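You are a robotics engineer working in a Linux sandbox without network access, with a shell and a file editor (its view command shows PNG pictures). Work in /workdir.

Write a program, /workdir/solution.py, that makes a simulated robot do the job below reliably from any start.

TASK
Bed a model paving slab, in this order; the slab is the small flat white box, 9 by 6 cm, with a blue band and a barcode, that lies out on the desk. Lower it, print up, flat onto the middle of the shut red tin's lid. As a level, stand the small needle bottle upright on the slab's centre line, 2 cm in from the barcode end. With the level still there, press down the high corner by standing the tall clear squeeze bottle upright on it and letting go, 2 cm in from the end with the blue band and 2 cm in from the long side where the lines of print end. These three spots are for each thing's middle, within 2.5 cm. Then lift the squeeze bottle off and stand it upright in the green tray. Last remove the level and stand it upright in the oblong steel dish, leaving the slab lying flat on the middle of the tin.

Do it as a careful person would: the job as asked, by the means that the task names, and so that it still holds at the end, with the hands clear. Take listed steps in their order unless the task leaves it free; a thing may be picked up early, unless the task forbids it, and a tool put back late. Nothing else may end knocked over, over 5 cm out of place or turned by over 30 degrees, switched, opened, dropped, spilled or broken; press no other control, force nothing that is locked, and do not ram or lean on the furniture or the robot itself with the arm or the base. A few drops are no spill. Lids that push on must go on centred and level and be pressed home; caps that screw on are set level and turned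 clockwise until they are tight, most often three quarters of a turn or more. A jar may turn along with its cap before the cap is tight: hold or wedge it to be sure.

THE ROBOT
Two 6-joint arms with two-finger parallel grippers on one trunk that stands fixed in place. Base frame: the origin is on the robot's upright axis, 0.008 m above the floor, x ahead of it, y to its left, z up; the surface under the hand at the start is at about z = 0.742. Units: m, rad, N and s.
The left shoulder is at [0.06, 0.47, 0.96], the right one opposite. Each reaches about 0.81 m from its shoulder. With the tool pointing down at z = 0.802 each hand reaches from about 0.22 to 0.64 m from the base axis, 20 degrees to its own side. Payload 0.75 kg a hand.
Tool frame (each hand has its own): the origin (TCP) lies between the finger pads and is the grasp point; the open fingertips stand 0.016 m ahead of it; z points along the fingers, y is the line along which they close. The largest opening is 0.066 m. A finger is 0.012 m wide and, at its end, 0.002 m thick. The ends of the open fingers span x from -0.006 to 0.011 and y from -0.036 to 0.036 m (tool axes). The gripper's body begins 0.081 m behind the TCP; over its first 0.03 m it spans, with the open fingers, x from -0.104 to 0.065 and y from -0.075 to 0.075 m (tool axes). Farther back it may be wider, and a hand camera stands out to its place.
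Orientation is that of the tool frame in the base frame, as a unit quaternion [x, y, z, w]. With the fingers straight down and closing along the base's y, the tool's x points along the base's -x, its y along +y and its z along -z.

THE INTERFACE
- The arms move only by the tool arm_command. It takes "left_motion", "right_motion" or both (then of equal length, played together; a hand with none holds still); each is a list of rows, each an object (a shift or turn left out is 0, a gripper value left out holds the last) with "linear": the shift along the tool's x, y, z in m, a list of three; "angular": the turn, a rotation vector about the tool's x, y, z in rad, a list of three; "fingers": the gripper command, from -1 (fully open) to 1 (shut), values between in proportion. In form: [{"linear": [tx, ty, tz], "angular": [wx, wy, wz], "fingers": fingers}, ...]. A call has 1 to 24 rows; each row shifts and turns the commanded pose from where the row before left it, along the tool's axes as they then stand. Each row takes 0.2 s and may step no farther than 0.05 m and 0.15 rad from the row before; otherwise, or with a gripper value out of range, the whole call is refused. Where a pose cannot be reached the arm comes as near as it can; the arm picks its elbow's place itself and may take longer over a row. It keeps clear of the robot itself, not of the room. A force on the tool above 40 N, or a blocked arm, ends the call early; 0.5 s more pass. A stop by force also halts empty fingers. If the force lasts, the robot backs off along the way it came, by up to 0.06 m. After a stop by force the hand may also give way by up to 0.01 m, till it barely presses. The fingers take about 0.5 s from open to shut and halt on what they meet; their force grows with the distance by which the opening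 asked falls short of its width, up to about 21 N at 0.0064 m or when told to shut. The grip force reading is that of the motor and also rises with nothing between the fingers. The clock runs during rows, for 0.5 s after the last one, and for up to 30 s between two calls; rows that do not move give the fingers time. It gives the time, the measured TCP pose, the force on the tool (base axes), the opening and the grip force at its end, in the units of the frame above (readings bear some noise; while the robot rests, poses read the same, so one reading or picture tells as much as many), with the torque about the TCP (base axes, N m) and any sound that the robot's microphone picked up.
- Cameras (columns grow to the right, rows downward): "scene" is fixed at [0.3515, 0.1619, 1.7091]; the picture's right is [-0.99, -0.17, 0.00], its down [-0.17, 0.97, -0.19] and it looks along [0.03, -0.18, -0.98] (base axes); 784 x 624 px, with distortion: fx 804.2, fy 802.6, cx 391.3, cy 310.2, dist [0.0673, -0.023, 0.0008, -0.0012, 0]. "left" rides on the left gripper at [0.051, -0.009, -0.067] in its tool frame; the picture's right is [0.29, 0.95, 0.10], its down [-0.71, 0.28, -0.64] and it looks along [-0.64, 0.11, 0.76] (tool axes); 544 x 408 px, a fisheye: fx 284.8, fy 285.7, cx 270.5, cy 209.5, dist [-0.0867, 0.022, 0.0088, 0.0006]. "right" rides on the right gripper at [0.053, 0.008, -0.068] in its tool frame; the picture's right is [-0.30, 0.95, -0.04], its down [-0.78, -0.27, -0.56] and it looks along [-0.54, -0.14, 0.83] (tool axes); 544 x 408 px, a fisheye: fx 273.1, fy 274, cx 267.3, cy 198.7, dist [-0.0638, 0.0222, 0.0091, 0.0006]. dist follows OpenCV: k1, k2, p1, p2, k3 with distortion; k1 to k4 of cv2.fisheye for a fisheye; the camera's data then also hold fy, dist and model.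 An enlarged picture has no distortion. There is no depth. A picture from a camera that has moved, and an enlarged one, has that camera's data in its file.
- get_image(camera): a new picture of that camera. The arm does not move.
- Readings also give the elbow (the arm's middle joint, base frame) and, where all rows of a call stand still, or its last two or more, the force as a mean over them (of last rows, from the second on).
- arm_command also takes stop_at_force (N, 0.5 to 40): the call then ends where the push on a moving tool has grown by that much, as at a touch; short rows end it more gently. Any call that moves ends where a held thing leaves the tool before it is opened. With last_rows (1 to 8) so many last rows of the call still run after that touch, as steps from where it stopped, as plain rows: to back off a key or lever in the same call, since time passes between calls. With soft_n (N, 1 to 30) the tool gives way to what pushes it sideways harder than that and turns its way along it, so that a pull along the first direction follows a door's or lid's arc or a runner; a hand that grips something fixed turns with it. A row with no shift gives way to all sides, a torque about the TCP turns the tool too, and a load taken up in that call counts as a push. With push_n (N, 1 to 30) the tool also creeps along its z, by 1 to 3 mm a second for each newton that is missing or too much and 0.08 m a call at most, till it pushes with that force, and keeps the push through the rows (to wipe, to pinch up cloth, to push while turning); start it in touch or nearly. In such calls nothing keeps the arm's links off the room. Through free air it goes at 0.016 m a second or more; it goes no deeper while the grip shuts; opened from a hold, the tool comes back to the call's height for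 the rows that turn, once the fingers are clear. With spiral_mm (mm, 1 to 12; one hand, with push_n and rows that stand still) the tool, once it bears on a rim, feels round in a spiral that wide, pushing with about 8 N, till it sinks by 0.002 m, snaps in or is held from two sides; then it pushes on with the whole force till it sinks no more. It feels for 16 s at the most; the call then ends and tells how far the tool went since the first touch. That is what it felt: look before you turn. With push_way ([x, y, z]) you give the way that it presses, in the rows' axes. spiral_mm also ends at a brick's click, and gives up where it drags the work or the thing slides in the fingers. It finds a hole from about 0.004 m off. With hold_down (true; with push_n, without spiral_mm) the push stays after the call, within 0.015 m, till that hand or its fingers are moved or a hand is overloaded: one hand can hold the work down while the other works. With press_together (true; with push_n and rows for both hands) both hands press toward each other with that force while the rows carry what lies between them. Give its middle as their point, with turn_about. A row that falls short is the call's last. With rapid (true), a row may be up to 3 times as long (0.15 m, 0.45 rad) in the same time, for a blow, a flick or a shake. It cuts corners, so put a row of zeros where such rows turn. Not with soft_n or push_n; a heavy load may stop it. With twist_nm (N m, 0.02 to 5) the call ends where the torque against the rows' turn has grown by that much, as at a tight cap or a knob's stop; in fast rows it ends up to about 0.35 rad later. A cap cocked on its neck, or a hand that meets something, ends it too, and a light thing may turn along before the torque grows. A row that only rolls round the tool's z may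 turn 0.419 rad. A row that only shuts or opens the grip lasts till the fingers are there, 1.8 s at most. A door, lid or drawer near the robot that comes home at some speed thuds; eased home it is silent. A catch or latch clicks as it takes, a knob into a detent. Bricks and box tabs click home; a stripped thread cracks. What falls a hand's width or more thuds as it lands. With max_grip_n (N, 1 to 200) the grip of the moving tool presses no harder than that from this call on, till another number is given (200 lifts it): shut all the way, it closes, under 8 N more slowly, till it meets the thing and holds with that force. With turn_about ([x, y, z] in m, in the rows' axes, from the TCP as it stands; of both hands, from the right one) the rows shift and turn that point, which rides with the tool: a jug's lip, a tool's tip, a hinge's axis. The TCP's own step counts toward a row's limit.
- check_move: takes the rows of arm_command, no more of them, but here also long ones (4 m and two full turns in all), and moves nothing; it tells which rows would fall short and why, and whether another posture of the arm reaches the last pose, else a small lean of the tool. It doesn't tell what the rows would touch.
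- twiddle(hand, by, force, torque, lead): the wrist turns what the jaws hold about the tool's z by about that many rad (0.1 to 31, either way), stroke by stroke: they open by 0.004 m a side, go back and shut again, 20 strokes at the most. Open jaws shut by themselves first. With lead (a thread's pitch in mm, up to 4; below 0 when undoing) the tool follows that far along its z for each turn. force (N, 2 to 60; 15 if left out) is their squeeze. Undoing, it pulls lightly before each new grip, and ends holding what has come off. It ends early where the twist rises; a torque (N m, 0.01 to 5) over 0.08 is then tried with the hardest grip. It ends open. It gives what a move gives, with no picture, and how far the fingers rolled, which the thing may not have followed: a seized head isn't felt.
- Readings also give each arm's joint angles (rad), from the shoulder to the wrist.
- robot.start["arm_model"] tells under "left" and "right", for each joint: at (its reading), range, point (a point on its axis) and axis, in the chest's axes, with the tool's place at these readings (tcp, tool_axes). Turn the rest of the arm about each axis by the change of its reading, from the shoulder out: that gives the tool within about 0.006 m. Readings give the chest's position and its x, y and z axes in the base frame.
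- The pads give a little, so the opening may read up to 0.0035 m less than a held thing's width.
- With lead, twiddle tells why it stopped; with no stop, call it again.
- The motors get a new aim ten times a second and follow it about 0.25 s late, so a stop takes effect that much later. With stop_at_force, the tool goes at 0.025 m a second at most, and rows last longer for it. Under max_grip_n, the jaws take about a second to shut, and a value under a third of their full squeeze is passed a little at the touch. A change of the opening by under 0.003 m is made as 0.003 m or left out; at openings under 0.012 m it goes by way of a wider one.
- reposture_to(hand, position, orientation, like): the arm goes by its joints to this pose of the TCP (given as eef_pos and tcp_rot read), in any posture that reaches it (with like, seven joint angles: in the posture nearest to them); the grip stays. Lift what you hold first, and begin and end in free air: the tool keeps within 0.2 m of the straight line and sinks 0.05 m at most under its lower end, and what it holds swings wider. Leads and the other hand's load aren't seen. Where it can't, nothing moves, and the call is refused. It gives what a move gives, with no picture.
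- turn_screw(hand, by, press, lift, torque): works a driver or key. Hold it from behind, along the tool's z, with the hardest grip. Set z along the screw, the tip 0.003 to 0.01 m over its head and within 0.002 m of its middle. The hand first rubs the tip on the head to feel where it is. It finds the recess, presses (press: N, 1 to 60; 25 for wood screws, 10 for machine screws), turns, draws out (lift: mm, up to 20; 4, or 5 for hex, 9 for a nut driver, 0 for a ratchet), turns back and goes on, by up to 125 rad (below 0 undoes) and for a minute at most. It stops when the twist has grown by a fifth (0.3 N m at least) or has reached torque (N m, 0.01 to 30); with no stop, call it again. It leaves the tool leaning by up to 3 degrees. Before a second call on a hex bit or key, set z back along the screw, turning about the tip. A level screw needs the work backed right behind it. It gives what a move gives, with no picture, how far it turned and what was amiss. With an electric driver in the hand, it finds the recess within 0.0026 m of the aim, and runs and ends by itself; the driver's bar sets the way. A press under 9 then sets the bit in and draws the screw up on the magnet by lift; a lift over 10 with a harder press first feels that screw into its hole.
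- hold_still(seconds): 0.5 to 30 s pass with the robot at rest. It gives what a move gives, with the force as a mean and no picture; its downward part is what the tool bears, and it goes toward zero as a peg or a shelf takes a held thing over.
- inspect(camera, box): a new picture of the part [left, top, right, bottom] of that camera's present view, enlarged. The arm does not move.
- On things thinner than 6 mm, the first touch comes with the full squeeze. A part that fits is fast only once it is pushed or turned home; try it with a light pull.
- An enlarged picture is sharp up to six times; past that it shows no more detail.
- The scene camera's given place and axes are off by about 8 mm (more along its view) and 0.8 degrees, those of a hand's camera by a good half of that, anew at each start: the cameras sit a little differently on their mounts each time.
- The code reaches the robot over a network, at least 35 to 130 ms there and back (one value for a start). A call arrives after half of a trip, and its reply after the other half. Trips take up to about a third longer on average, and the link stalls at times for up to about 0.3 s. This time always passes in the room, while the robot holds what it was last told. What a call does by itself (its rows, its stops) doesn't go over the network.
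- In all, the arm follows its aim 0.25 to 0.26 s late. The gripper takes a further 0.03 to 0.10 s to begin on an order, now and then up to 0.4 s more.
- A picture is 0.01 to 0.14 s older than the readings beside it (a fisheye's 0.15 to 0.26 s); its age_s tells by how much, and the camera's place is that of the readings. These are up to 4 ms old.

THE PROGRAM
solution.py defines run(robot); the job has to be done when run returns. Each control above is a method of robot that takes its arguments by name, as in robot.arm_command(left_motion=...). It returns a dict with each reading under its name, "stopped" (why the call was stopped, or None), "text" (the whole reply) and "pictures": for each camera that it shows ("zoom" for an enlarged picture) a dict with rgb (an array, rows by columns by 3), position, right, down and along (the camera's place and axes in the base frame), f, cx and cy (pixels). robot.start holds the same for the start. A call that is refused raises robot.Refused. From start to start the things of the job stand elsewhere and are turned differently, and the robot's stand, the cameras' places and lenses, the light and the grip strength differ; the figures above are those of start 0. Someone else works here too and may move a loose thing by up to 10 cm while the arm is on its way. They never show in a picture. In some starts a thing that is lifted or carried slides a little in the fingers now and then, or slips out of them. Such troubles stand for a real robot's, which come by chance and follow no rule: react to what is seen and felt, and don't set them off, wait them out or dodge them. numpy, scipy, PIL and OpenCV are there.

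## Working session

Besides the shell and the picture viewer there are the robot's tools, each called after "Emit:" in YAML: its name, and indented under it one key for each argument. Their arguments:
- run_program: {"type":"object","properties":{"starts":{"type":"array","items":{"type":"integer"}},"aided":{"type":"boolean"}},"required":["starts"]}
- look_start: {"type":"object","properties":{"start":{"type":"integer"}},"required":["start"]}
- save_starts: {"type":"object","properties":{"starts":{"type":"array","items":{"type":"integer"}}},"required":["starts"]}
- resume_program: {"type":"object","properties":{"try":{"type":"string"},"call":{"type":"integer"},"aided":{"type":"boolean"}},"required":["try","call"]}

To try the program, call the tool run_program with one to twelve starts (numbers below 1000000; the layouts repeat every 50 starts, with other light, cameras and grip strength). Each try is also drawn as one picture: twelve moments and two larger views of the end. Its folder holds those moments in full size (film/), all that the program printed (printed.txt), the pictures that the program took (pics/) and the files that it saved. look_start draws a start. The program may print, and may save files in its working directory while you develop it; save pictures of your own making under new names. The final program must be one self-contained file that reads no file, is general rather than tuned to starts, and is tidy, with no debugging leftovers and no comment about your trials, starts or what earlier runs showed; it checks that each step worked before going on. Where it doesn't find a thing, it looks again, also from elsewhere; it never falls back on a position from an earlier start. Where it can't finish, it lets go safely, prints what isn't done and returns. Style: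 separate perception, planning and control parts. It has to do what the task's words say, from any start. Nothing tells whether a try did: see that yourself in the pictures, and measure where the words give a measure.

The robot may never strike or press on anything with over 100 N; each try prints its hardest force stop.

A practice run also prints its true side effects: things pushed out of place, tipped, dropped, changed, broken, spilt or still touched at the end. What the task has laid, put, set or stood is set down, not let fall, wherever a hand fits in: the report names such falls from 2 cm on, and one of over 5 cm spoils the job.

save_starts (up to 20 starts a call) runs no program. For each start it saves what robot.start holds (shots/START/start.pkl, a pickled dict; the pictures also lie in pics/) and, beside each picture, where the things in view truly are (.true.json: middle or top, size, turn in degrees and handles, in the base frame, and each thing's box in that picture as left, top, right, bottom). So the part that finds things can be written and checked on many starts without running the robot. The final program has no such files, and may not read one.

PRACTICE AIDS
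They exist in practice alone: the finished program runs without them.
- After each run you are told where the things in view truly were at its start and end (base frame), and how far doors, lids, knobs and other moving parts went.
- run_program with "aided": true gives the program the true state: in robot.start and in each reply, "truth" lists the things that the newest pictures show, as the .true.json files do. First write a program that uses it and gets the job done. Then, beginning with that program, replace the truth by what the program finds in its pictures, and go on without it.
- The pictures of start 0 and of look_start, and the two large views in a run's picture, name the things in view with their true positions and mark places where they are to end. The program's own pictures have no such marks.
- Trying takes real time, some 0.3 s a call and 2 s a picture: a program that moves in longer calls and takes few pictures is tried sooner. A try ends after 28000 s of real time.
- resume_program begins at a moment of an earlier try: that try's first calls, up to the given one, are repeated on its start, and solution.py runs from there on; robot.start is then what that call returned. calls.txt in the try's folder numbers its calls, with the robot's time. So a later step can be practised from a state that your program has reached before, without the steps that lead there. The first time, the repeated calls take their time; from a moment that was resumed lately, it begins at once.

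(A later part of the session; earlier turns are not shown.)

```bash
        swing = -np.sign(self.linkage.shoulder[1]) * np.pi / 2
        parked = np.array([swing, -0.25, 2.05, 0, 1.34, 0])
        if np.abs(self.angles - parked).max() > 0.1:
            self.travel([[self.angles, np.r_[self.angles[0], parked[1:]], parked]], 0.035)

E
cat > src/6_job.py <<'E'

# =============================================================================
# The job
# =============================================================================

LEVEL_SPOT, PRESS_SPOT = (0.0, -0.025), (0.010, 0.025)  # on the slab: +y is the blue end, +x where the lines end

Step = namedtuple('Step', 'thing support spot leeway')
STEPS = (Step(SLAB, TIN, (0, 0), 0), Step(LEVEL, SLAB, LEVEL_SPOT, 0), Step(PRESS, SLAB, PRESS_SPOT, 0),
         Step(PRESS, TRAY, (0, 0), 0.03), Step(LEVEL, DISH, (0, 0), 0))


class Job:
    """Takes the steps in their order, and looks after each whether it holds."""

    def __init__(self, robot):
        chest = np.array(robot.start['chest position'])
        self.world = World({hand: Linkage(robot.start['arm_model'][hand], chest) for hand in ('left', 'right')})
        self.arms = {hand: Arm(robot, hand, self.world) for hand in self.world.linkages}
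        self.eyes = Eyes(robot, self.world, self.arms)
        self.calibrated = set()
        self.pressed = False

    def planner(self, without=None):
        return Planner(self.world, self.arms, without)

    def target(self, step):
        return self.world.place(step.support) @ shift(*step.spot, step.support.floor)

    def places_for(self, step):
        """The places that do for a step, each with its cost."""
        offsets = grid([-0.5, 0, 0.5], [-1, 0, 1]) if step.leeway else np.zeros((1, 2))
        return [(norm(offset), self.target(step) @ shift(*step.leeway * offset)) for offset in offsets]

    def holds(self, step):
        place = self.world.place(step.thing)
        return stands(place) and norm((place - self.target(step))[:3, 3]) < 0.016 + step.leeway

    def steps_left(self):
        self.pressed = self.pressed or all(map(self.holds, STEPS[:3]))
        if self.pressed:
            return [step for step in (*STEPS[3:], STEPS[0]) if not self.holds(step)]
        return [step for step in STEPS[:3] if not self.holds(step)] + list(STEPS[3:])

    def survey(self):
        for arm in self.arms.values():
            arm.park()
        missing = self.eyes.survey()
        if missing:
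            raise Trouble('not found: ' + ', '.join(shape.name for shape in missing))

    def calibrate(self, arm):
        """Look at the things from two sides, which tells how far this arm's readings are off."""
        shoulder = arm.linkage.shoulder[:2]
        spots = sorted((self.world.place(shape)[:2, 3] for shape in (TIN, SLAB, DISH)),
                       key=lambda spot: norm(spot - shoulder))
        toward = np.mean(spots[:2], axis=0) - shoulder
        spot = shoulder + unit(toward) * np.clip(norm(toward) - 0.04, 0.3, 0.5)
        for side in (-0.7, 0.7):
            tool = shift(*spot, 0.22) @ pointing_down(np.arctan2(*toward[::-1]) + side, 0)
            arm.travel(self.planner().route(arm, tool))
            if len(self.eyes.look(arm, radius=0.03 if arm.hand in self.calibrated else 0.07)) > 1:
                self.calibrated.add(arm.hand)
        if arm.hand not in self.calibrated:
            raise Trouble(f'the {arm.hand} camera shows too little')

    def confirm(self, arm, shape, expected):
        """Look whether a thing is still about where it is expected."""
        if shape not in self.eyes.look(arm, [shape]) and not (isinstance(shape, Bottle) and expected[2, 3] > 0.04):
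            raise Trouble(f"the hand's camera doesn't show the {shape.name}")
        change = inv(expected) @ self.world.place(shape)
        if norm(change[:3, 3]) > 0.015 or norm(rotation_vector(change)) > 0.35:
            raise Trouble(f'the {shape.name} has moved')

    def pick(self, arm, shape, grip):
        world, expected = self.world, self.world.place(shape)
        arm.travel(self.planner().route(arm, expected @ grip @ shift(z=-HOVER)))
        self.confirm(arm, shape, expected)
        arm.set_fingers(OPENINGS[shape])
        for back in (0.06, 0.022):
            arm.reach(world.place(shape) @ grip @ shift(z=-back))
            self.confirm(arm, shape, expected)
        tool = world.place(shape) @ grip
        arm.reach(tool @ shift(z=-0.018), 0.001)
        arm.follow([arm.line(tool)], 0.005)
        if norm(arm.miss(tool)) > 0.005:
            raise Trouble(f"the fingers don't get down beside the {shape.name}")
        arm.relax()
        arm.set_fingers(0)
        if not -0.008 < arm.opening - shape.width < 0.003:
            raise Trouble(f'the fingers missed the {shape.name}')
        slip = arm.miss(tool)
        arm.load, arm.held = shape, inv(grip @ shift(slip[0], 0, slip[2]))
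        world.lose(shape)
        arm.travel([arm.line(shift(z=0.025) @ arm.tool)], 0.008)

    def put(self, arm, place, support):
        """Carry the load to a place, which goes with its support, and set it down there."""
        world, shape = self.world, arm.load
        base = world.place(support) if support else np.eye(4)
        arm.travel(self.planner().route(arm, shift(z=0.035) @ place @ inv(arm.held)), 0.025)
        self.eyes.look(arm, [support] if support else [])
        if support:
            place = world.place(support) @ inv(base) @ place
        arm.reach(shift(z=0.004) @ place @ inv(arm.held), pace=0.008)
        if not arm.feel_down(0.018):
            raise Trouble(f'nothing bears the {shape.name}')
        arm.relax()
        world.put(shape, upright(arm.tool @ arm.held, place[2, 3]), [0.002, 0.002, 0.03])
        arm.load = None
        arm.set_fingers(OPENINGS[shape], 3)
        arm.travel([arm.line(arm.tool @ shift(z=-HOVER))], 0.012)
        self.eyes.look(arm)
        arm.set_fingers(FULL_OPENING)
        arm.travel(self.planner().route(arm, shift(z=max(0, 0.24 - arm.tool[2, 3])) @ arm.tool))

    def take(self, step):
        while True:
            plan = self.planner().transfer(step.thing, self.places_for(step))
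            if plan.hand is None:
                raise Trouble(f'no way to bring the {step.thing.name} to the {step.support.name}')
            if plan.hand in self.calibrated:
                break
            self.calibrate(self.arms[plan.hand])
        arm = self.arms[plan.hand]
        for other in self.arms.values():
            if other is not arm:
                other.park()
        self.pick(arm, step.thing, plan.grip)
        self.put(arm, plan.place, step.support if plan.place[2, 3] > 0 else None)

    def work(self):
        for _ in range(9):
            self.survey()
            left = self.steps_left()
            if not left:
                print('Done.')
                return
            self.take(left[0])


def run(robot):
    Job(robot).work()
E
cat > dev/tail.py <<'E'


# ---- development logging ----
import pickle, time, traceback, functools
_run = run
_NAME = {SLAB:'boxed charge port',TIN:'red battery tin',DISH:'steel parts dish',TRAY:'green ready tray',PRESS:'nozzle cap',LEVEL:'needle cap'}
_LOG, _TXT, _TRUE, _CLOCK = [], [], {}, [0, 0]
def _say(*a):
    _TXT.append('%3d %6.1f ' % (len(_LOG) - 1, _CLOCK[0]) + ' '.join(str(x) for x in a))
def _mm(v): return np.round(np.array(v) * 1000, 1).tolist()
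def _note(r):
    _CLOCK[0] = r.get('clock', _CLOCK[0])
    for t in r.get('truth') or []:
        if 'centre' in t and t['name'] in _NAME.values():
            old = _TRUE.get(t['name'])
            if old and (norm(np.subtract(old['centre'], t['centre'])) > 0.0015 or abs(old.get('tilt', 0) - t.get('tilt', 0)) > 1):
                _say('      TRUE', t['name'], t['centre'], 'yaw', t.get('yaw'), 'tilt', t.get('tilt'))
            if not old or norm(np.subtract(old['centre'], t['centre'])) > 0.0015 or abs(old.get('tilt', 0) - t.get('tilt', 0)) > 1: _TRUE[t['name']] = t
class _Spy:
    def __init__(s, robot):
        s.robot, s.start, s.Refused = robot, robot.start, robot.Refused
        _LOG.append(('start', {}, s.start)); _note(s.start)
    def __getattr__(s, name):
        def call(**k):
            r = getattr(s.robot, name)(**k); _LOG.append((name, k, r)); _note(r)
            if r.get('stopped'): _say('STOPPED', r['stopped'])
            return r
        return call
def _wrap(cls, name, after=None, before=None):
    f = getattr(cls, name, None)
    if f is None: return
    @functools.wraps(f)
    def g(*a, **k):
        if before: before(*a, **k)
        try: r = f(*a, **k)
        except Trouble as e:
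            if not hasattr(e, 'said'): e.said = 1; _say('TROUBLE', e)
            raise
        if after: after(r, *a, **k)
        return r
    setattr(cls, name, g)
def _err(w):
    return ' '.join('%s%s' % (s.name[:3], np.int32(np.round(_mm(p[:2, 3] - _TRUE[_NAME[s]]['centre'][:2]))).tolist()) for s, p in w.places().items() if _NAME[s] in _TRUE)
_S = [0]
_wrap(World, 'fuse', lambda r, *a: _S.__setitem__(0, r[0]))
_wrap(World, 'absorb', lambda r, w, v, ss: ss and _say('   see', v.eye, ' '.join('%s%s %.2f/%.2f' % (getattr(e.shape, 'name', 'tip')[:3], '!' if e.shape in r[1] else '' if e.shape in r[0] else '?', e.support, e.visible) for e in ss), 'S=%.0f' % _S[0]))
_wrap(Eyes, 'survey', lambda r, e, *a: _say('survey missing', [s.name for s in r], 'desk %.4f' % e.world.part('desk')[0], _err(e.world)))
_wrap(Arm, 'reach', lambda r, a, goal, *x, **k: _say('  reach miss', _mm(a.miss(goal)), _mm(rotation_vector(inv(goal) @ a.tool)), 'at', _mm(a.tool[:3, 3])))
_wrap(Arm, 'follow', lambda r, a, legs, *x, **k: _say('    go', a.hand[0], 'err', _mm(a.tool[:3, 3] - a.world.tool(a.hand, legs[-1][-1])[:3, 3]), 'q', np.int32(np.round(_mm(a.angles - legs[-1][-1]))).tolist(), 'z %.1f' % (a.tool[2, 3] * 1000)))
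_wrap(Arm, 'set_fingers', lambda r, a, *x, **k: _say('  fingers', x, a.opening, _mm(a.tool[:3, 3])))
_wrap(Planner, 'transfer', lambda r, p, sh, *a: _say('PLAN', sh.name, r.hand, 'cost %.1f' % r.cost, r.hand and ('lean %.0f' % np.degrees(np.arccos(-r.grip[2, 2])), _mm(r.grip[:3, 3]), 'from', _mm(p.places[sh][:3, 3]), 'to', _mm(r.place[:3, 3]))))
for _n in ('pick', 'put', 'calibrate', 'take', 'survey', 'recover'):
    _wrap(Job, _n, None, (lambda n: lambda j, *a, **k: _say(n.upper(), _err(j.world)))(_n))
def run(robot):
    t = time.process_time()
    try: _run(_Spy(robot))
    except Exception:
        _say(traceback.format_exc()); print(traceback.format_exc()[-400:])
    print('calls', len(_LOG), 'clock', _CLOCK[0], 'cpu %.0f' % (time.process_time() - t))
    open('trace.txt', 'w').write('\n'.join(_TXT) + '\n')
    if not getattr(robot, 'replay', False): pickle.dump(_LOG, open('log.pkl', 'wb'))
E
cat > build.sh <<'E'
#!/bin/bash
cd /workdir; cat src/[1-9]*.py > dev/clean.py; cat dev/clean.py dev/tail.py > dev/debug.py
if [ "$1" = final ]; then cp dev/clean.py solution.py; elif [ "$1" != dry ]; then cp dev/debug.py solution.py; fi
python -c "import ast;ast.parse(open('/workdir/dev/debug.py').read())"
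E
chmod +x build.sh; ./build.sh
cat > dev/t_plan.py <<'E'
import sys,time; sys.path.insert(0,'/workdir/dev')
from common import *; from clean import *
NAME={SLAB:'boxed charge port',TIN:'red battery tin',DISH:'steel parts dish',TRAY:'green ready tray',PRESS:'squeeze bottle',LEVEL:'needle bottle'}
def job(s):
    class R: pass
    R.start=S=start(s); T=truth(s); J=Job(R); W=J.world
    R.get_image=lambda camera:{'pictures':S['pictures']}
    v=J.eyes.scene_view(); ss=[]
    for sh in THINGS:
        t=T[NAME[sh]]; c=np.array(t.get('centre') or t['top']); yaw=np.radians(t.get('yaw',t.get('topyaw')) or 0)
        if sh is LEVEL: c=c+turn(z=yaw)[:3,:3]@[.0245,-.0063,0]
        W.put(sh,shift(*c[:2])@turn(z=yaw),[.001,.001,.02]); ss+=J.eyes.near(v,sh,W.place(sh),.045)
    W.absorb(v,ss); W.desk=DeskMap(v,W.camera(v))
    hid=v.sample('hidden',v.pixels(carry(inv(W.camera(v)),np.pad(W.desk.spots,((0,0),(0,0),(0,1))))))>0
    W.desk.bare|=hid&(W.desk.top>0); W.desk.leave_out(W.places())
    return J
if __name__=='__main__':
  for s in map(int,sys.argv[1:]):
    J=job(s); out='%2d'%s; t0=time.time()
    for i in range(9):
        L=J.steps_left()
        if not L: break
        p=J.planner().transfer(L[0].thing,J.places_for(L[0]))
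        if not p.hand: out+=' | NONE '+L[0].thing.name; break
        out+=' | %s%s %s %.1f l%.0f'%(L[0].thing.name[:3],'' if p.place[2,3]>0 else '*',p.hand[0],p.cost,np.degrees(np.arccos(-p.grip[2,2])))
        J.world.put(L[0].thing,p.place)
    print(out,'%.0fs'%(time.time()-t0),flush=True)
E
(OMP_NUM_THREADS=1 timeout 500 python dev/t_plan.py $(seq 0 19) > /tmp/a.txt 2>&1 & OMP_NUM_THREADS=1 timeout 500 python dev/t_plan.py $(seq 20 39) > /tmp/b.txt 2>&1; wait); cat /tmp/a.txt /tmp/b.txt
```

```text
 0 | sla l 3.4 l20 | nee r 4.6 l30 | squ l 0.0 l0 | squ l 1.2 l20 | nee r 4.2 l30 2s
 1 | sla* r 6.4 l10 | sla l 0.5 l0 | nee* r 4.6 l10 | nee l 0.4 l0 | squ l 0.0 l0 | squ l 1.4 l20 | nee* l 4.5 l10 | nee r 0.3 l10 5s
 2 | sla l 1.6 l20 | nee r 7.9 l40 | squ l 0.2 l10 | squ l 0.8 l20 | nee l 2.8 l30 1s
 3 | sla l 0.4 l0 | nee* r 4.1 l0 | nee l 0.1 l0 | squ l 0.0 l0 | squ l 0.3 l10 | nee l 2.4 l20 3s
 4 | sla r 3.5 l20 | nee r 0.9 l10 | squ l 0.0 l0 | squ l 2.6 l20 | nee r 0.7 l10 2s
 5 | sla l 6.8 l40 | nee r 5.3 l40 | squ l 1.2 l20 | squ l 1.9 l20 | nee r 5.3 l40 1s
 6 | sla r 2.5 l20 | nee r 3.2 l30 | squ l 0.0 l0 | squ l 0.4 l10 | nee r 3.1 l20 2s
 7 | sla* r 5.1 l0 | sla l 0.9 l10 | nee r 5.2 l40 | squ l 0.0 l0 | squ l 0.3 l10 | nee r 5.2 l40 2s
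 8 | sla r 1.1 l10 | nee r 1.0 l10 | squ l 0.3 l10 | squ l 2.1 l20 | nee r 1.0 l10 2s
 9 | sla r 5.0 l20 | nee r 2.2 l20 | squ l 0.0 l0 | squ l 0.2 l10 | nee r 1.8 l20 2s
10 | sla l 2.6 l20 | nee r 2.5 l20 | squ l 0.0 l0 | squ l 0.2 l10 | nee r 2.7 l20 2s
11 | sla r 2.4 l10 | nee r 1.6 l10 | squ l 0.0 l0 | squ l 0.3 l10 | nee r 1.2 l10 2s
12 | sla l 0.8 l10 | nee* r 4.0 l0 | nee l 0.0 l0 | squ l 0.0 l0 | squ l 0.2 l10 | nee l 3.3 l30 3s
13 | sla l 1.1 l10 | nee l 2.3 l20 | squ l 0.0 l0 | squ l 4.3 l30 | nee l 0.0 l0 2s
14 | sla r 12.2 l40 | nee r 7.7 l40 | squ l 0.3 l0 | squ l 1.0 l20 | nee l 5.2 l40 1s
15 | sla l 4.3 l20 | nee l 7.2 l40 | squ l 0.0 l0 | squ l 0.2 l10 | nee l 3.1 l30 1s
16 | sla l 1.9 l10 | nee r 3.1 l20 | squ l 1.7 l10 | squ l 0.4 l0 | nee r 2.3 l20 2s
17 | sla r 6.4 l30 | nee r 6.8 l40 | squ l 0.3 l10 | squ l 1.0 l20 | nee l 4.9 l40 1s
18 | sla r 1.3 l10 | nee r 2.0 l20 | squ l 0.0 l0 | squ l 0.0 l0 | nee r 1.9 l20 1s
19 | sla l 4.4 l20 | nee r 5.5 l40 | squ l 0.0 l0 | squ l 1.0 l20 | nee r 5.1 l40 2s
20 | sla r 3.6 l20 | nee r 1.7 l20 | squ l 0.2 l10 | squ l 1.9 l20 | nee r 2.0 l20 2s
21 | sla l 0.6 l10 | nee r 5.4 l30 | squ l 0.0 l0 | squ l 0.2 l10 | nee l 2.9 l30 2s
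22 | sla l 5.9 l30 | nee l 9.2 l40 | squ l 0.0 l0 | squ l 0.9 l10 | nee l 0.4 l10 1s
23 | sla* r 8.6 l10 | sla l 0.5 l0 | nee* r 4.4 l0 | nee l 0.4 l10 | squ l 0.0 l0 | squ l 0.3 l10 | nee l 5.2 l40 4s
24 | sla l 3.2 l20 | nee* r 4.0 l0 | nee l 0.0 l0 | squ l 0.0 l0 | squ l 0.2 l10 | nee l 3.0 l30 3s
25 | sla r 5.3 l30 | nee r 4.8 l30 | squ l 0.0 l0 | squ l 0.4 l10 | nee l 2.9 l30 2s
26 | sla l 3.0 l20 | nee r 5.1 l30 | squ l 1.6 l20 | squ l 1.9 l20 | nee r 3.6 l30 1s
27 | sla* r 5.4 l10 | sla l 0.8 l0 | nee* r 4.5 l0 | nee l 0.4 l10 | squ l 0.1 l0 | squ l 0.3 l10 | nee* l 4.3 l10 | nee r 0.1 l0 5s
28 | sla* r 6.0 l20 | sla l 0.3 l0 | nee* r 4.5 l10 | nee l 0.0 l0 | squ l 0.0 l0 | squ l 0.4 l10 | nee l 3.5 l30 4s
29 | sla l 0.8 l10 | nee* r 4.4 l0 | nee l 0.4 l10 | squ l 0.1 l0 | squ l 0.2 l10 | nee l 2.1 l30 3s
30 | sla r 3.1 l20 | nee r 3.7 l20 | squ l 0.3 l10 | squ l 1.2 l20 | nee r 3.5 l30 1s
31 | sla l 0.0 l0 | nee l 1.3 l10 | squ l 0.0 l0 | squ l 3.8 l30 | nee l 0.2 l0 2s
32 | sla r 7.4 l40 | nee r 6.4 l40 | squ l 0.0 l0 | squ l 1.1 l20 | nee l 3.7 l30 1s
33 | sla l 0.1 l0 | nee l 0.4 l0 | squ l 0.0 l0 | squ l 0.9 l20 | nee l 0.0 l0 1s
34 | sla l 4.2 l30 | nee r 4.3 l30 | squ l 0.0 l0 | squ l 0.2 l10 | nee l 2.5 l30 1s
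35 | sla r 6.7 l30 | nee r 3.9 l20 | squ l 0.0 l0 | squ l 0.1 l0 | nee r 3.1 l20 1s
36 | sla l 3.5 l20 | nee* r 4.4 l10 | nee l 0.1 l0 | squ l 0.0 l0 | squ l 0.2 l10 | nee l 4.7 l30 3s
37 | sla r 0.2 l0 | nee r 0.3 l0 | squ l 0.4 l10 | squ l 1.0 l20 | nee r 0.3 l0 1s
38 | sla l 2.8 l20 | nee r 2.7 l30 | squ l 0.0 l0 | squ l 0.2 l0 | nee l 2.2 l20 1s
39 | sla l 1.9 l10 | nee l 5.3 l40 | squ l 0.0 l0 | squ l 0.0 l0 | nee l 2.6 l30 1s
```

Emit:
run_program:
  starts: [0,8,3,37]
  aided: true

```text
start 0: the program ran to its end; ended at 35 s after 14 calls; force stops 0; side effects: none; picture: runs/008_start0/film.png
truly, at the start (base frame, m): boxed charge port middle [0.39, -0.031, 0.75], turned 106.0 degrees; red battery tin middle [0.375, 0.095, 0.76], turned 129.0 degrees; needle bottle middle [0.447, -0.158, 0.766], turned 86.0 degrees; squeeze bottle middle [0.385, 0.229, 0.785], turned -57.0 degrees; green ready tray top [0.626, 0.246, 0.743], turned 89.0 degrees; steel parts dish top [0.38, -0.151, 0.743], turned 103.0 degrees; nozzle cap middle [0.385, 0.229, 0.837], turned -57.0 degrees; needle cap middle [0.455, -0.134, 0.801], turned 86.0 degrees; steel parts dish middle [0.38, -0.151, 0.748], turned 103.0 degrees; battery tin lid middle [0.376, 0.097, 0.779], turned to -0.0 degrees (shut 0.0, open 100.0); black flex cable middle [0.608, -0.1, 0.758], turned 101.0 degrees; small parts bag middle [0.611, -0.098, 0.757], its own corners [[0.632, -0.14, 0.756], [0.638, -0.061, 0.756], [0.59, -0.057, 0.756], [0.584, -0.136, 0.756]], 100% lying open; green ready tray middle [0.626, 0.246, 0.752], turned 89.0 degrees; large box lid middle [0.659, -0.298, 0.817], turned to 103.9 degrees (shut 0.0, open 104.0); black desk speaker middle [0.61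, 0.071, 0.772], turned 119.0 degrees; tablet screen middle [0.659, -0.12, 0.754], turned 89.0 degrees
truly, at the end (base frame, m): boxed charge port middle [0.39, -0.031, 0.75], turned 106.0 degrees; red battery tin middle [0.375, 0.095, 0.76], turned 129.0 degrees; needle bottle middle [0.447, -0.158, 0.766], turned 86.0 degrees; squeeze bottle middle [0.385, 0.229, 0.785], turned -57.0 degrees; green ready tray top [0.626, 0.246, 0.743], turned 89.0 degrees; steel parts dish top [0.38, -0.151, 0.743], turned 103.0 degrees; battery tin lid middle [0.376, 0.097, 0.779], turned to -0.0 degrees (shut 0.0, open 100.0); needle cap middle [0.455, -0.134, 0.801], turned 86.0 degrees; steel parts dish middle [0.38, -0.151, 0.748], turned 103.0 degrees; nozzle cap middle [0.385, 0.229, 0.837], turned -57.0 degrees; black flex cable middle [0.608, -0.1, 0.758], turned 101.0 degrees; small parts bag middle [0.611, -0.098, 0.757], its own corners [[0.632, -0.14, 0.756], [0.638, -0.061, 0.756], [0.59, -0.057, 0.756], [0.584, -0.136, 0.756]], 100% lying open; black desk speaker middle [0.61, 0.071, 0.772], turned 119.0 degrees; large box lid middle [0.659, -0.298, 0.817], turned to 103.9 degrees (shut 0.0, open 104.0); tablet screen middle [0.659, -0.12, 0.754], turned 89.0 degrees; earpiece speaker middle [0.669, -0.13, 0.758], turned 67.0 degrees
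truly, parts that move: battery tin lid turns from 0 (shut) to 100 (open) degrees: -0 at the start, -0 to -0 on the way, -0 at the end; large box lid turns from 0 (shut) to 104 (open) degrees: 103.9 at the start, 103.9 to 103.9 on the way, 103.9 at the end
            ~^^^^^^^^^
  File "solution.py", line 1090, in follow
    self.send(rows + [{}] * 3)
    ~~~~~~~~~^^^^^^^^^^^^^^^^^
  File "solution.py", line 1053, in send
    raise Trouble(f"the {self.hand} arm stopped: {reply['stopped']}")
<run_path>.Trouble: the left arm stopped: stopped in row 10 (left hand): the arm was blocked (hand on the other arm); the commanded pose is now the measured one

calls 15 clock 34.7 cpu 4

start 8: the program ran to its end; ended at 162 s after 77 calls; force stops 1, the hardest at 40 N; side effects: none; picture: runs/008_start8/film.png
truly, at the start (base frame, m): boxed charge port middle [0.363, -0.126, 0.758], turned 92.0 degrees; red battery tin middle [0.382, 0.013, 0.768], turned 54.0 degrees; needle bottle middle [0.423, -0.291, 0.774], turned 82.0 degrees; squeeze bottle middle [0.451, 0.237, 0.793], turned 17.0 degrees; green ready tray top [0.635, 0.146, 0.752], turned 101.0 degrees; steel parts dish top [0.355, -0.216, 0.751], turned 92.0 degrees; battery tin lid middle [0.384, 0.011, 0.787], turned to -0.0 degrees (shut 0.0, open 100.0); nozzle cap middle [0.451, 0.237, 0.846], turned 17.0 degrees; needle cap middle [0.432, -0.268, 0.809], turned 82.0 degrees; steel parts dish middle [0.355, -0.216, 0.756], turned 92.0 degrees; black desk speaker middle [0.636, -0.017, 0.781], turned 84.0 degrees; green ready tray middle [0.635, 0.146, 0.76], turned 101.0 degrees; black flex cable middle [0.605, -0.185, 0.766], turned 96.0 degrees; small parts bag middle [0.608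, -0.184, 0.765], its own corners [[0.625, -0.228, 0.765], [0.639, -0.149, 0.765], [0.591, -0.14, 0.765], [0.577, -0.219, 0.765]], 100% lying open
truly, at the end (base frame, m): boxed charge port middle [0.386, 0.019, 0.796], turned 92.0 degrees; red battery tin middle [0.382, 0.013, 0.768], turned 54.0 degrees; needle bottle middle [0.429, 0.001, 0.828], turned 142.0 degrees; squeeze bottle middle [0.451, 0.237, 0.793], turned 17.0 degrees; green ready tray top [0.635, 0.146, 0.752], turned 101.0 degrees; steel parts dish top [0.355, -0.216, 0.751], turned 92.0 degrees; needle cap middle [0.414, 0.021, 0.863], turned 142.0 degrees; battery tin lid middle [0.384, 0.011, 0.787], turned to -0.0 degrees (shut 0.0, open 100.0); nozzle cap middle [0.451, 0.237, 0.846], turned 17.0 degrees; black desk speaker middle [0.636, -0.017, 0.781], turned 84.0 degrees; steel parts dish middle [0.355, -0.216, 0.756], turned 92.0 degrees; black flex cable middle [0.605, -0.185, 0.766], turned 96.0 degrees; small parts bag middle [0.608, -0.184, 0.765], its own corners [[0.625, -0.228, 0.765], [0.639, -0.149, 0.765], [0.591, -0.14, 0.765], [0.577, -0.219, 0.765]], 100% lying open; green ready tray middle [0.635, 0.146, 0.76], turned 101.0 degrees; tablet screen middle [0.654, -0.209, 0.762], turned 84.0 degrees; white parts bag middle [0.679, -0.192, 0.765], its own corners [[0.685, -0.265, 0.765], [0.735, -0.143, 0.765], [0.672, -0.118, 0.765], [0.622, -0.24, 0.765]], 100% lying open
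truly, parts that move: battery tin lid turns from 0 (shut) to 100 (open) degrees: -0 at the start, -0 to -0 on the way, -0 at the end; large box lid turns from 0 (shut) to 104 (open) degrees: 103.9 at the start, 103.9 to 103.9 on the way, 103.9 at the end; small box lid turns from 0 (shut) to 104 (open) degrees: 103.9 at the start, 103.9 to 103.9 on the way, 103.9 at the end
, line 1090, in follow
    self.send(rows + [{}] * 3)
    ~~~~~~~~~^^^^^^^^^^^^^^^^^
  File "solution.py", line 1053, in send
    raise Trouble(f"the {self.hand} arm stopped: {reply['stopped']}")
<run_path>.Trouble: the right arm stopped: stopped in row 4 (right hand): the force on the tool passed its limit at 40 N (the readings are from after the stop); the commanded pose is now the measured one

calls 78 clock 161.8 cpu 8

start 3: the program ran to its end; ended at 441 s after 207 calls; force stops 0; side effects: none; picture: runs/008_start3/film.png
truly, at the start (base frame, m): boxed charge port middle [0.347, 0.002, 0.766], turned 96.0 degrees; red battery tin middle [0.392, 0.135, 0.776], turned -157.0 degrees; needle bottle middle [0.46, -0.134, 0.782], turned 83.0 degrees; squeeze bottle middle [0.389, 0.25, 0.801], turned -53.0 degrees; green ready tray top [0.581, 0.294, 0.759], turned 108.0 degrees; steel parts dish top [0.352, -0.111, 0.759], turned 108.0 degrees; nozzle cap middle [0.389, 0.25, 0.853], turned -53.0 degrees; battery tin lid middle [0.391, 0.137, 0.795], turned to -0.0 degrees (shut 0.0, open 100.0); needle cap middle [0.469, -0.111, 0.817], turned 83.0 degrees; steel parts dish middle [0.352, -0.111, 0.764], turned 108.0 degrees; black desk speaker middle [0.604, 0.138, 0.791], turned 111.0 degrees; green ready tray middle [0.581, 0.294, 0.768], turned 108.0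 degrees; black flex cable middle [0.592, -0.04, 0.774], turned 102.0 degrees; small parts bag middle [0.595, -0.039, 0.773], its own corners [[0.617, -0.08, 0.773], [0.621, -0.001, 0.773], [0.573, 0.002, 0.773], [0.569, -0.078, 0.773]], 100% lying open; large box lid middle [0.647, -0.238, 0.833], turned to 103.9 degrees (shut 0.0, open 104.0); tablet screen middle [0.643, -0.059, 0.77], turned 90.0 degrees
truly, at the end (base frame, m): boxed charge port middle [0.392, 0.136, 0.803], turned 96.0 degrees; red battery tin middle [0.392, 0.135, 0.776], turned -157.0 degrees; needle bottle middle [0.377, -0.112, 0.783], turned -170.0 degrees; squeeze bottle middle [0.584, 0.295, 0.803], turned -54.0 degrees; steel parts dish top [0.352, -0.111, 0.759], turned 108.0 degrees; needle cap middle [0.352, -0.111, 0.818], turned -170.0 degrees; steel parts dish middle [0.352, -0.111, 0.764], turned 108.0 degrees; battery tin lid middle [0.391, 0.137, 0.795], turned to -0.0 degrees (shut 0.0, open 100.0)
truly, parts that move: battery tin lid turns from 0 (shut) to 100 (open) degrees: -0 at the start, -0 to -0 on the way, -0 at the end; large box lid turns from 0 (shut) to 104 (open) degrees: 103.9 at the start, 103.9 to 103.9 on the way, 103.9 at the end
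Done.
calls 208 clock 440.9 cpu 18

start 37: the program ran to its end; ended at 191 s after 88 calls; force stops 0; side effects: none; picture: runs/008_start37/film.png
truly, at the start (base frame, m): boxed charge port middle [0.404, -0.274, 0.758], turned 89.0 degrees; red battery tin middle [0.356, -0.035, 0.768], turned -17.0 degrees; needle bottle middle [0.405, -0.391, 0.774], turned 96.0 degrees; squeeze bottle middle [0.466, 0.079, 0.793], turned 98.0 degrees; green ready tray top [0.584, 0.149, 0.751], turned 76.0 degrees; steel parts dish top [0.299, -0.229, 0.751], turned 77.0 degrees; nozzle cap middle [0.466, 0.079, 0.845], turned 98.0 degrees; battery tin lid middle [0.355, -0.038, 0.787], turned to -0.0 degrees (shut 0.0, open 100.0); needle cap middle [0.408, -0.366, 0.809], turned 96.0 degrees; black desk speaker middle [0.562, -0.015, 0.806], turned 120.0 degrees; steel parts dish middle [0.299, -0.229, 0.756], turned 77.0 degrees; large box lid middle [0.575, -0.39, 0.825], turned to 103.9 degrees (shut 0.0, open 104.0); green ready tray middle [0.584, 0.149, 0.76], turned 76.0 degrees; small box lid middle [0.565, -0.483, 0.826], turned to 103.9 degrees (shut 0.0, open 104.0); black flex cable middle [0.544, -0.187, 0.765], turned 96.0 degrees; small parts bag middle [0.547, -0.186, 0.764], its own corners [[0.564, -0.23, 0.764], [0.578, -0.151, 0.764], [0.53, -0.143, 0.764], [0.517, -0.221, 0.764]], 100% lying open
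truly, at the end (base frame, m): boxed charge port middle [0.362, -0.031, 0.795], turned 89.0 degrees; red battery tin middle [0.356, -0.035, 0.768], turned -17.0 degrees; needle bottle middle [0.408, -0.046, 0.827], turned 158.0 degrees; squeeze bottle middle [0.466, 0.079, 0.793], turned 98.0 degrees; green ready tray top [0.584, 0.149, 0.751], turned 76.0 degrees; steel parts dish top [0.299, -0.229, 0.751], turned 77.0 degrees; nozzle cap middle [0.466, 0.079, 0.845], turned 98.0 degrees; needle cap middle [0.388, -0.031, 0.863], turned 158.0 degrees; black desk speaker middle [0.562, -0.015, 0.806], turned 120.0 degrees; battery tin lid middle [0.355, -0.037, 0.787], turned to -0.0 degrees (shut 0.0, open 100.0); green ready tray middle [0.584, 0.149, 0.76], turned 76.0 degrees; glass solvent dish middle [0.69, 0.032, 0.762], turned 93.0 degrees; black flex cable middle [0.544, -0.187, 0.765], turned 96.0 degrees; small parts bag middle [0.547, -0.186, 0.764], its own corners [[0.564, -0.23, 0.764], [0.578, -0.151, 0.764], [0.53, -0.143, 0.764], [0.517, -0.221, 0.764]], 100% lying open; screen warming plate middle [0.622, 0.351, 0.781], turned 84.0 degrees; white parts bag middle [0.618, -0.194, 0.764], its own corners [[0.624, -0.268, 0.764], [0.674, -0.145, 0.764], [0.611, -0.12, 0.764], [0.561, -0.242, 0.764]], 100% lying open
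truly, parts that move: battery tin lid turns from 0 (shut) to 100 (open) degrees: -0 at the start, -0 to -0 on the way, -0 at the end; large box lid turns from 0 (shut) to 104 (open) degrees: 103.9 at the start, 103.9 to 103.9 on the way, 103.9 at the end; small box lid turns from 0 (shut) to 104 (open) degrees: 103.9 at the start, 103.9 to 103.9 on the way, 103.9 at the end
^^^^^^^^^^
  File "solution.py", line 1318, in g
    try: r = f(*a, **k)
             ~^^^^^^^^^
  File "solution.py", line 1222, in pick
    self.confirm(arm, shape, expected)
    ~~~~~~~~~~~~^^^^^^^^^^^^^^^^^^^^^^
  File "solution.py", line 1210, in confirm
    raise Trouble(f"the hand's camera doesn't show the {shape.name}")
<run_path>.Trouble: the hand's camera doesn't show the squeeze bottle

calls 89 clock 191.1 cpu 9
```

```bash
cd /workdir; cat runs/008_start0/trace.txt | head -22; echo; grep -v '^ *File\|^    ' runs/008_start8/trace.txt | cut -c1-170
```

```text
  0    0.0 SURVEY 
  1    4.8     go l err [1.4, -2.4, 0.6] q [-8, 4, -5, 16, -4, -14] z 238.9
  2    9.4     go r err [0.7, 0.2, -0.8] q [10, 5, -1, -14, 0, 16] z 237.4
  3    9.4    see scene red 1.00/1.00 S=-0
  3    9.4    see scene gre 0.83/1.00 S=-3
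  3    9.4    see scene sla 0.95/1.00 S=0
  3    9.4    see scene ste 1.00/1.00 S=2
  4    9.4    see scene squ 1.00/1.00 S=0
  5    9.4    see scene nee 0.97/1.00 S=-3
  5    9.4 survey missing [] desk 0.7378 red[7, -7] gre[9, -7] sla[8, -9] ste[7, -9] squ[7, -7] nee[7, -9]
  5    9.4 TAKE red[7, -7] gre[9, -7] sla[8, -9] ste[7, -9] squ[7, -7] nee[7, -9]
  5    9.4 PLAN slab right cost 3.9 ('lean 30', [-0.0, 3.5, 21.1], 'from', [397.6, -39.7, 0.0], 'to', [382.0, 87.8, 38.0])
  5    9.4 CALIBRATE red[7, -7] gre[9, -7] sla[8, -9] ste[7, -9] squ[7, -7] nee[7, -9]
  7   18.8     go r err [3.0, -3.5, -3.3] q [-9, 6, 2, -3, 1, -1] z 216.7
  8   18.8    see right red? 0.91/0.97 sla 0.90/0.81 ste 0.88/1.00 nee 1.00/1.00 S=6
  8   18.8    see right red 0.82/0.92 S=1
  9   25.0     go r err [2.5, -2.9, 0.1] q [-7, -4, 6, -2, -6, 4] z 220.1
 10   25.0    see right red 0.97/1.00 gre 0.93/0.42 sla 0.94/1.00 ste 1.00/1.00 squ 0.95/1.00 nee 1.00/1.00 S=16
 10   25.0 PLAN slab left cost 3.9 ('lean 20', [0.0, 7.6, 18.5], 'from', [391.9, -34.4, 0.0], 'to', [376.9, 93.4, 38.0])
 10   25.0 CALIBRATE red[2, -2] gre[4, -1] sla[2, -3] ste[0, -3] squ[3, -1] nee[2, -4]
 12   31.7     go l err [-3.8, -3.4, -2.1] q [-11, 5, -1, 2, -2, 24] z 217.9
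 13   31.7    see left red 1.00/0.90 sla 0.95/1.00 ste 0.93/1.00 nee 0.98/0.80 S=6

  0    0.0 SURVEY 
  1    4.4     go l err [-0.0, -0.2, 0.8] q [-9, -6, 2, 10, -4, -10] z 239.3
  2    8.7     go r err [0.4, 1.7, -0.9] q [7, 9, -4, -10, -2, 12] z 237.4
  3    8.7    see scene red 1.00/1.00 S=-0
  3    8.7    see scene gre 0.88/1.00 S=2
  3    8.7    see scene sla 0.94/1.00 S=0
  3    8.7    see scene ste 1.00/1.00 S=0
  4    8.7    see scene squ 0.90/1.00 S=-3
  5    8.7    see scene nee 1.00/1.00 S=-1
  5    8.7 survey missing [] desk 0.7436 red[-1, 9] gre[3, 10] sla[-2, 7] ste[-3, 8] squ[1, 12] nee[-2, 6]
  5    8.7 TAKE red[-1, 9] gre[3, 10] sla[-2, 7] ste[-3, 8] squ[1, 12] nee[-2, 6]
  5    8.7 PLAN slab right cost 1.4 ('lean 10', [0.0, -1.4, 20.2], 'from', [360.8, -118.6, 0.0], 'to', [381.1, 21.8, 38.0])
  5    8.7 CALIBRATE red[-1, 9] gre[3, 10] sla[-2, 7] ste[-3, 8] squ[1, 12] nee[-2, 6]
  7   18.8     go r err [0.6, -1.2, -3.5] q [-4, 7, 2, 3, -1, 3] z 216.5
  8   18.8    see right red 1.00/0.60 sla 0.88/0.69 ste 0.95/1.00 nee 1.00/1.00 S=3
  9   24.3     go r err [1.8, -2.2, 1.0] q [-8, -5, 4, 1, -4, -3] z 221.0
 10   24.3    see right red 1.00/1.00 gre 0.95/0.53 sla 0.93/1.00 ste 1.00/1.00 squ 1.00/1.00 nee 1.00/1.00 S=19
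 10   24.3 PLAN slab right cost 1.4 ('lean 10', [0.0, -1.4, 20.2], 'from', [354.3, -119.8, 0.0], 'to', [374.7, 20.7, 38.0])
 10   24.3 PICK red[-7, 8] gre[-3, 8] sla[-9, 6] ste[-10, 7] squ[-5, 11] nee[-8, 5]
 12   31.4     go r err [3.7, -3.0, 1.0] q [-8, 0, -4, -7, 8, 12] z 129.6
 13   31.4    see right sla 0.90/1.00 ste 1.00/1.00 S=8
 14   33.0   fingers (0.066,) 0.066 [341.7, -124.7, 129.5]
 15   35.9     go r err [1.7, -1.1, -1.1] q [-4, 1, 4, -3, -9, 0] z 78.3
 16   37.7     go r err [0.5, -0.7, 0.8] q [-4, 1, -6, 7, 11, -5] z 80.1
 16   37.7   reach miss [-0.6, -0.8, -0.7] [3.5, 6.9, 3.6] at [346.0, -122.1, 80.1]
 17   37.7    see right sla 0.90/1.00 ste 1.00/0.86 S=5
 18   40.6     go r err [-0.8, -0.7, -0.9] q [-2, 2, -1, 10, 5, -9] z 41.0
 18   40.6   reach miss [1.0, -0.7, 0.8] [1.9, 9.1, 0.9] at [351.3, -121.9, 41.0]
 19   40.6    see right sla 0.95/0.93 ste 1.00/0.61 S=3
 20   42.7     go r err [0.1, 1.4, 0.4] q [4, -2, 4, -9, -10, 11] z 38.4
 21   44.7     go r err [-0.5, 0.5, -0.0] q [1, -1, 2, 1, -3, -7] z 37.9
 22   46.4     go r err [-0.4, -0.0, -0.3] q [0, 2, -4, 2, 6, -8] z 37.7
 23   48.2     go r err [-0.3, 0.3, -0.1] q [0, 2, -4, 4, 6, -3] z 37.9
 23   48.2   reach miss [0.3, 0.3, 0.0] [1.9, 3.6, -0.4] at [352.5, -120.3, 37.9]
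 24   51.0     go r err [2.9, 0.8, 0.5] q [-3, 2, -6, -5, -1, 10] z 20.7
 26   53.5       TRUE boxed charge port [0.363, -0.124, 0.758] yaw 92.0 tilt 0
 26   53.5   fingers (0,) 0.0587 [359.4, -118.9, 21.0]
 27   56.2       TRUE boxed charge port [0.363, -0.123, 0.783] yaw 92.0 tilt 0
 27   56.2     go r err [0.0, 0.6, 0.0] q [-1, 0, -1, 5, -2, -6] z 46.0
 27   56.2 PUT red[-7, 7] gre[-4, 8] ste[-9, 6] squ[-6, 10] nee[-8, 5]
 28   60.6       TRUE boxed charge port [0.386, 0.014, 0.833] yaw 92.0 tilt 1
 28   60.6     go r err [2.4, -1.7, 2.0] q [-4, -2, -3, -4, 5, 3] z 96.0
 29   60.6    see right ste 1.00/0.31 nee 1.00/0.89 S=8
 30   64.8       TRUE boxed charge port [0.384, 0.016, 0.796] yaw 92.0 tilt 1
 30   64.8     go r err [1.3, -0.2, -3.9] q [-1, 9, -5, -5, -3, 8] z 59.1
 31   67.0       TRUE boxed charge port [0.383, 0.014, 0.797] yaw 92.0 tilt 1
 31   67.0     go r err [0.2, -2.3, -3.5] q [0, 8, -4, -7, 10, -2] z 59.5
 32   69.1       TRUE boxed charge port [0.381, 0.015, 0.798] yaw 93.0 tilt 1
 32   69.1     go r err [-1.3, -1.2, -1.9] q [0, 1, 3, 4, 3, -5] z 61.1
 33   71.1       TRUE boxed charge port [0.385, 0.019, 0.804] yaw 92.0 tilt 0
 33   71.1     go r err [2.1, 2.1, 3.5] q [0, -2, -8, -4, -2, 5] z 66.5
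 33   71.1   reach miss [-2.7, 2.0, -3.1] [-8.0, -9.5, 4.7] at [382.5, 22.3, 66.5]
 34   73.5       TRUE boxed charge port [0.385, 0.018, 0.801] yaw 92.0 tilt 0
 34   73.5     go r err [0.0, -0.3, 0.3] q [0, -4, 8, -1, -6, 0] z 63.8
 35   75.8     go r err [0.3, 0.2, 3.2] q [0, -7, 3, 0, -1, -2] z 63.7
 36   76.6       TRUE boxed charge port [0.386, 0.019, 0.8] yaw 92.0 tilt 1
 37   78.3       TRUE boxed charge port [0.386, 0.019, 0.796] yaw 92.0 tilt 0
 37   78.3   fingers (0.066, 3) 0.066 [383.0, 22.6, 62.9]
 38   82.3     go r err [-0.6, -0.7, 0.3] q [0, -5, 9, 2, -3, -5] z 171.3
 39   82.3    see right red 0.88/0.90 gre 1.00/0.36 ste 0.98/1.00 squ 1.00/0.75 nee 1.00/1.00 sla 1.00/1.00 S=25
 40   83.9   fingers (0.066,) 0.066 [362.8, 19.2, 171.0]
 41   86.8     go r err [1.1, 0.5, -2.6] q [-1, 3, 3, -1, -7, 7] z 237.4
 41   86.8 SURVEY red[-6, 4] gre[-4, 5] ste[-6, 4] squ[-4, 6] nee[-5, 2] sla[-8, 4]
 42   91.6     go r err [-1.4, 1.6, 3.9] q [17, -9, -7, -10, 0, 22] z 241.6
 43   91.6    see scene red 0.92/1.00 gre 0.90/1.00 ste 1.00/1.00 squ 0.87/1.00 nee 1.00/1.00 sla 1.00/1.00 S=33
 43   91.6 survey missing [] desk 0.7487 red[-6, 4] gre[-4, 5] ste[-7, 4] squ[-5, 6] nee[-6, 2] sla[-8, 4]
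 43   91.6 TAKE red[-6, 4] gre[-4, 5] ste[-7, 4] squ[-5, 6] nee[-6, 2] sla[-8, 4]
 43   91.6 PLAN needle bottle right cost 1.5 ('lean 10', [0.7, -2.7, 29.5], 'from', [426.2, -265.6, 0.0], 'to', [403.4, 23.8, 54.0])
 43   91.6 PICK red[-6, 4] gre[-4, 5] ste[-7, 4] squ[-5, 6] nee[-6, 2] sla[-8, 4]
 45   99.0     go r err [1.7, -4.3, 3.0] q [-13, -11, 6, 5, -4, 6] z 140.9
 46   99.0    see right ste 1.00/0.31 nee 0.95/1.00 S=4
 47  101.3   fingers (0.046,) 0.0459 [411.2, -273.0, 139.0]
 48  104.3     go r err [2.2, -5.6, -0.4] q [-15, 0, 0, 2, 3, 1] z 88.2
 49  106.5     go r err [1.1, 0.8, 4.2] q [0, -10, 1, 1, -2, -4] z 92.8
 50  108.4     go r err [-0.6, -0.2, 0.2] q [-1, -1, 0, 5, 4, -14] z 88.8
 50  108.4   reach miss [0.6, -0.1, -0.3] [-1.3, 4.0, -8.8] at [418.1, -266.3, 88.8]
 51  108.4    see right ste 1.00/0.31 nee 0.94/1.00 S=6
 52  111.3     go r err [0.7, 0.8, 0.2] q [2, 0, 0, -5, -6, 13] z 51.4
 52  111.3   reach miss [-0.8, 0.7, -0.0] [-0.2, -6.0, 6.5] at [425.9, -264.4, 51.4]
 53  111.3    see right nee 0.94/1.00 S=-22
 54  113.7     go r err [-0.5, -2.3, -1.5] q [-6, 2, 4, 5, -1, -10] z 45.7
 55  115.6     go r err [1.9, 0.1, 4.5] q [-5, -9, -4, 12, 6, -15] z 51.7
 56  117.6     go r err [-0.1, 0.9, 1.3] q [4, -3, 1, -8, 0, 17] z 48.5
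 57  119.3     go r err [-0.4, -0.1, -0.9] q [2, 3, -1, -7, 2, 11] z 46.4
 57  119.3   reach miss [0.5, -0.1, 0.8] [5.2, 1.4, 2.5] at [425.7, -265.2, 46.4]
 58  122.1     go r err [-1.1, -1.6, -0.4] q [-1, 1, -2, -2, 11, -5] z 29.1
 60  125.6   fingers (0,) 0.0191 [427.5, -267.0, 29.0]
 61  128.4       TRUE needle cap [0.432, -0.269, 0.836] yaw 82.0 tilt 0
 61  128.4     go r err [-0.7, 0.0, 2.1] q [-2, -8, 5, 9, -1, -13] z 56.1
 61  128.4 PUT red[-6, 4] gre[-5, 6] ste[-6, 4] squ[-6, 6] sla[-8, 4]
 62  132.0       TRUE needle cap [0.457, -0.146, 0.903] yaw 107.0 tilt 0
 63  135.1       TRUE needle cap [0.414, 0.018, 0.898] yaw 143.0 tilt 1
 63  135.1     go r err [4.1, -2.4, -1.1] q [-4, 11, -18, -11, 14, 9] z 116.9
 64  135.1    see right red 0.90/0.62 sla 0.96/0.60 S=7
 65  138.0       TRUE needle cap [0.413, 0.016, 0.865] yaw 143.0 tilt 1
 65  138.0     go r err [2.8, -2.4, -2.2] q [-2, 5, -4, -15, 3, 4] z 84.7
 66  140.2       TRUE needle cap [0.41, 0.017, 0.865] yaw 143.0 tilt 1
 66  140.2     go r err [0.2, -0.8, -2.1] q [-2, 6, -6, 3, 7, -1] z 84.8
 67  142.1     go r err [0.5, -0.7, -0.6] q [-1, 5, -8, -1, 9, 8] z 86.3
 67  142.1   reach miss [0.6, -0.7, 0.6] [-0.2, 6.3, 8.7] at [404.3, 23.8, 86.3]
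 68  144.5       TRUE needle cap [0.412, 0.017, 0.863] yaw 142.0 tilt 1
 68  144.5     go r err [0.5, -0.0, -0.3] q [-1, 1, 0, 2, -1, 5] z 83.0
 69  146.6     go r err [0.7, -0.2, 2.1] q [-1, -3, -1, -1, 2, 0] z 82.4
 70  149.0       TRUE needle cap [0.413, 0.02, 0.863] yaw 143.0 tilt 1
 70  149.0     go r err [1.9, 2.3, 4.7] q [-2, -2, -10, 4, 0, 0] z 82.1
 72  152.1   fingers (0.046, 3) 0.0462 [408.8, 24.5, 83.2]
 73  156.1     go r err [3.6, -1.2, -0.8] q [-7, 3, -3, 3, -3, 4] z 190.5
 74  156.1    see right red 0.89/0.75 gre 1.00/0.47 sla 0.85/0.93 S=18
 74  156.1    see right nee? 0.61/1.00 S=0
 75  157.8   fingers (0.066,) 0.066 [404.2, 4.1, 190.9]
 76  160.6     go r err [-0.5, 2.2, 5.2] q [3, 6, -28, 0, 13, 5] z 245.2
 76  160.6 SURVEY red[-7, 4] gre[-6, 6] ste[-7, 4] squ[-7, 5] sla[-7, 4] nee[-7, 6]
 77  161.8 STOPPED stopped in row 4 (right hand): the force on the tool passed its limit at 40 N (the readings are from after the stop); the commanded pose is now the mea
 77  161.8 TROUBLE the right arm stopped: stopped in row 4 (right hand): the force on the tool passed its limit at 40 N (the readings are from after the stop); the comman
 77  161.8 Traceback (most recent call last):
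<run_path>.Trouble: the right arm stopped: stopped in row 4 (right hand): the force on the tool passed its limit at 40 N (the readings are from after the stop); the comma
```

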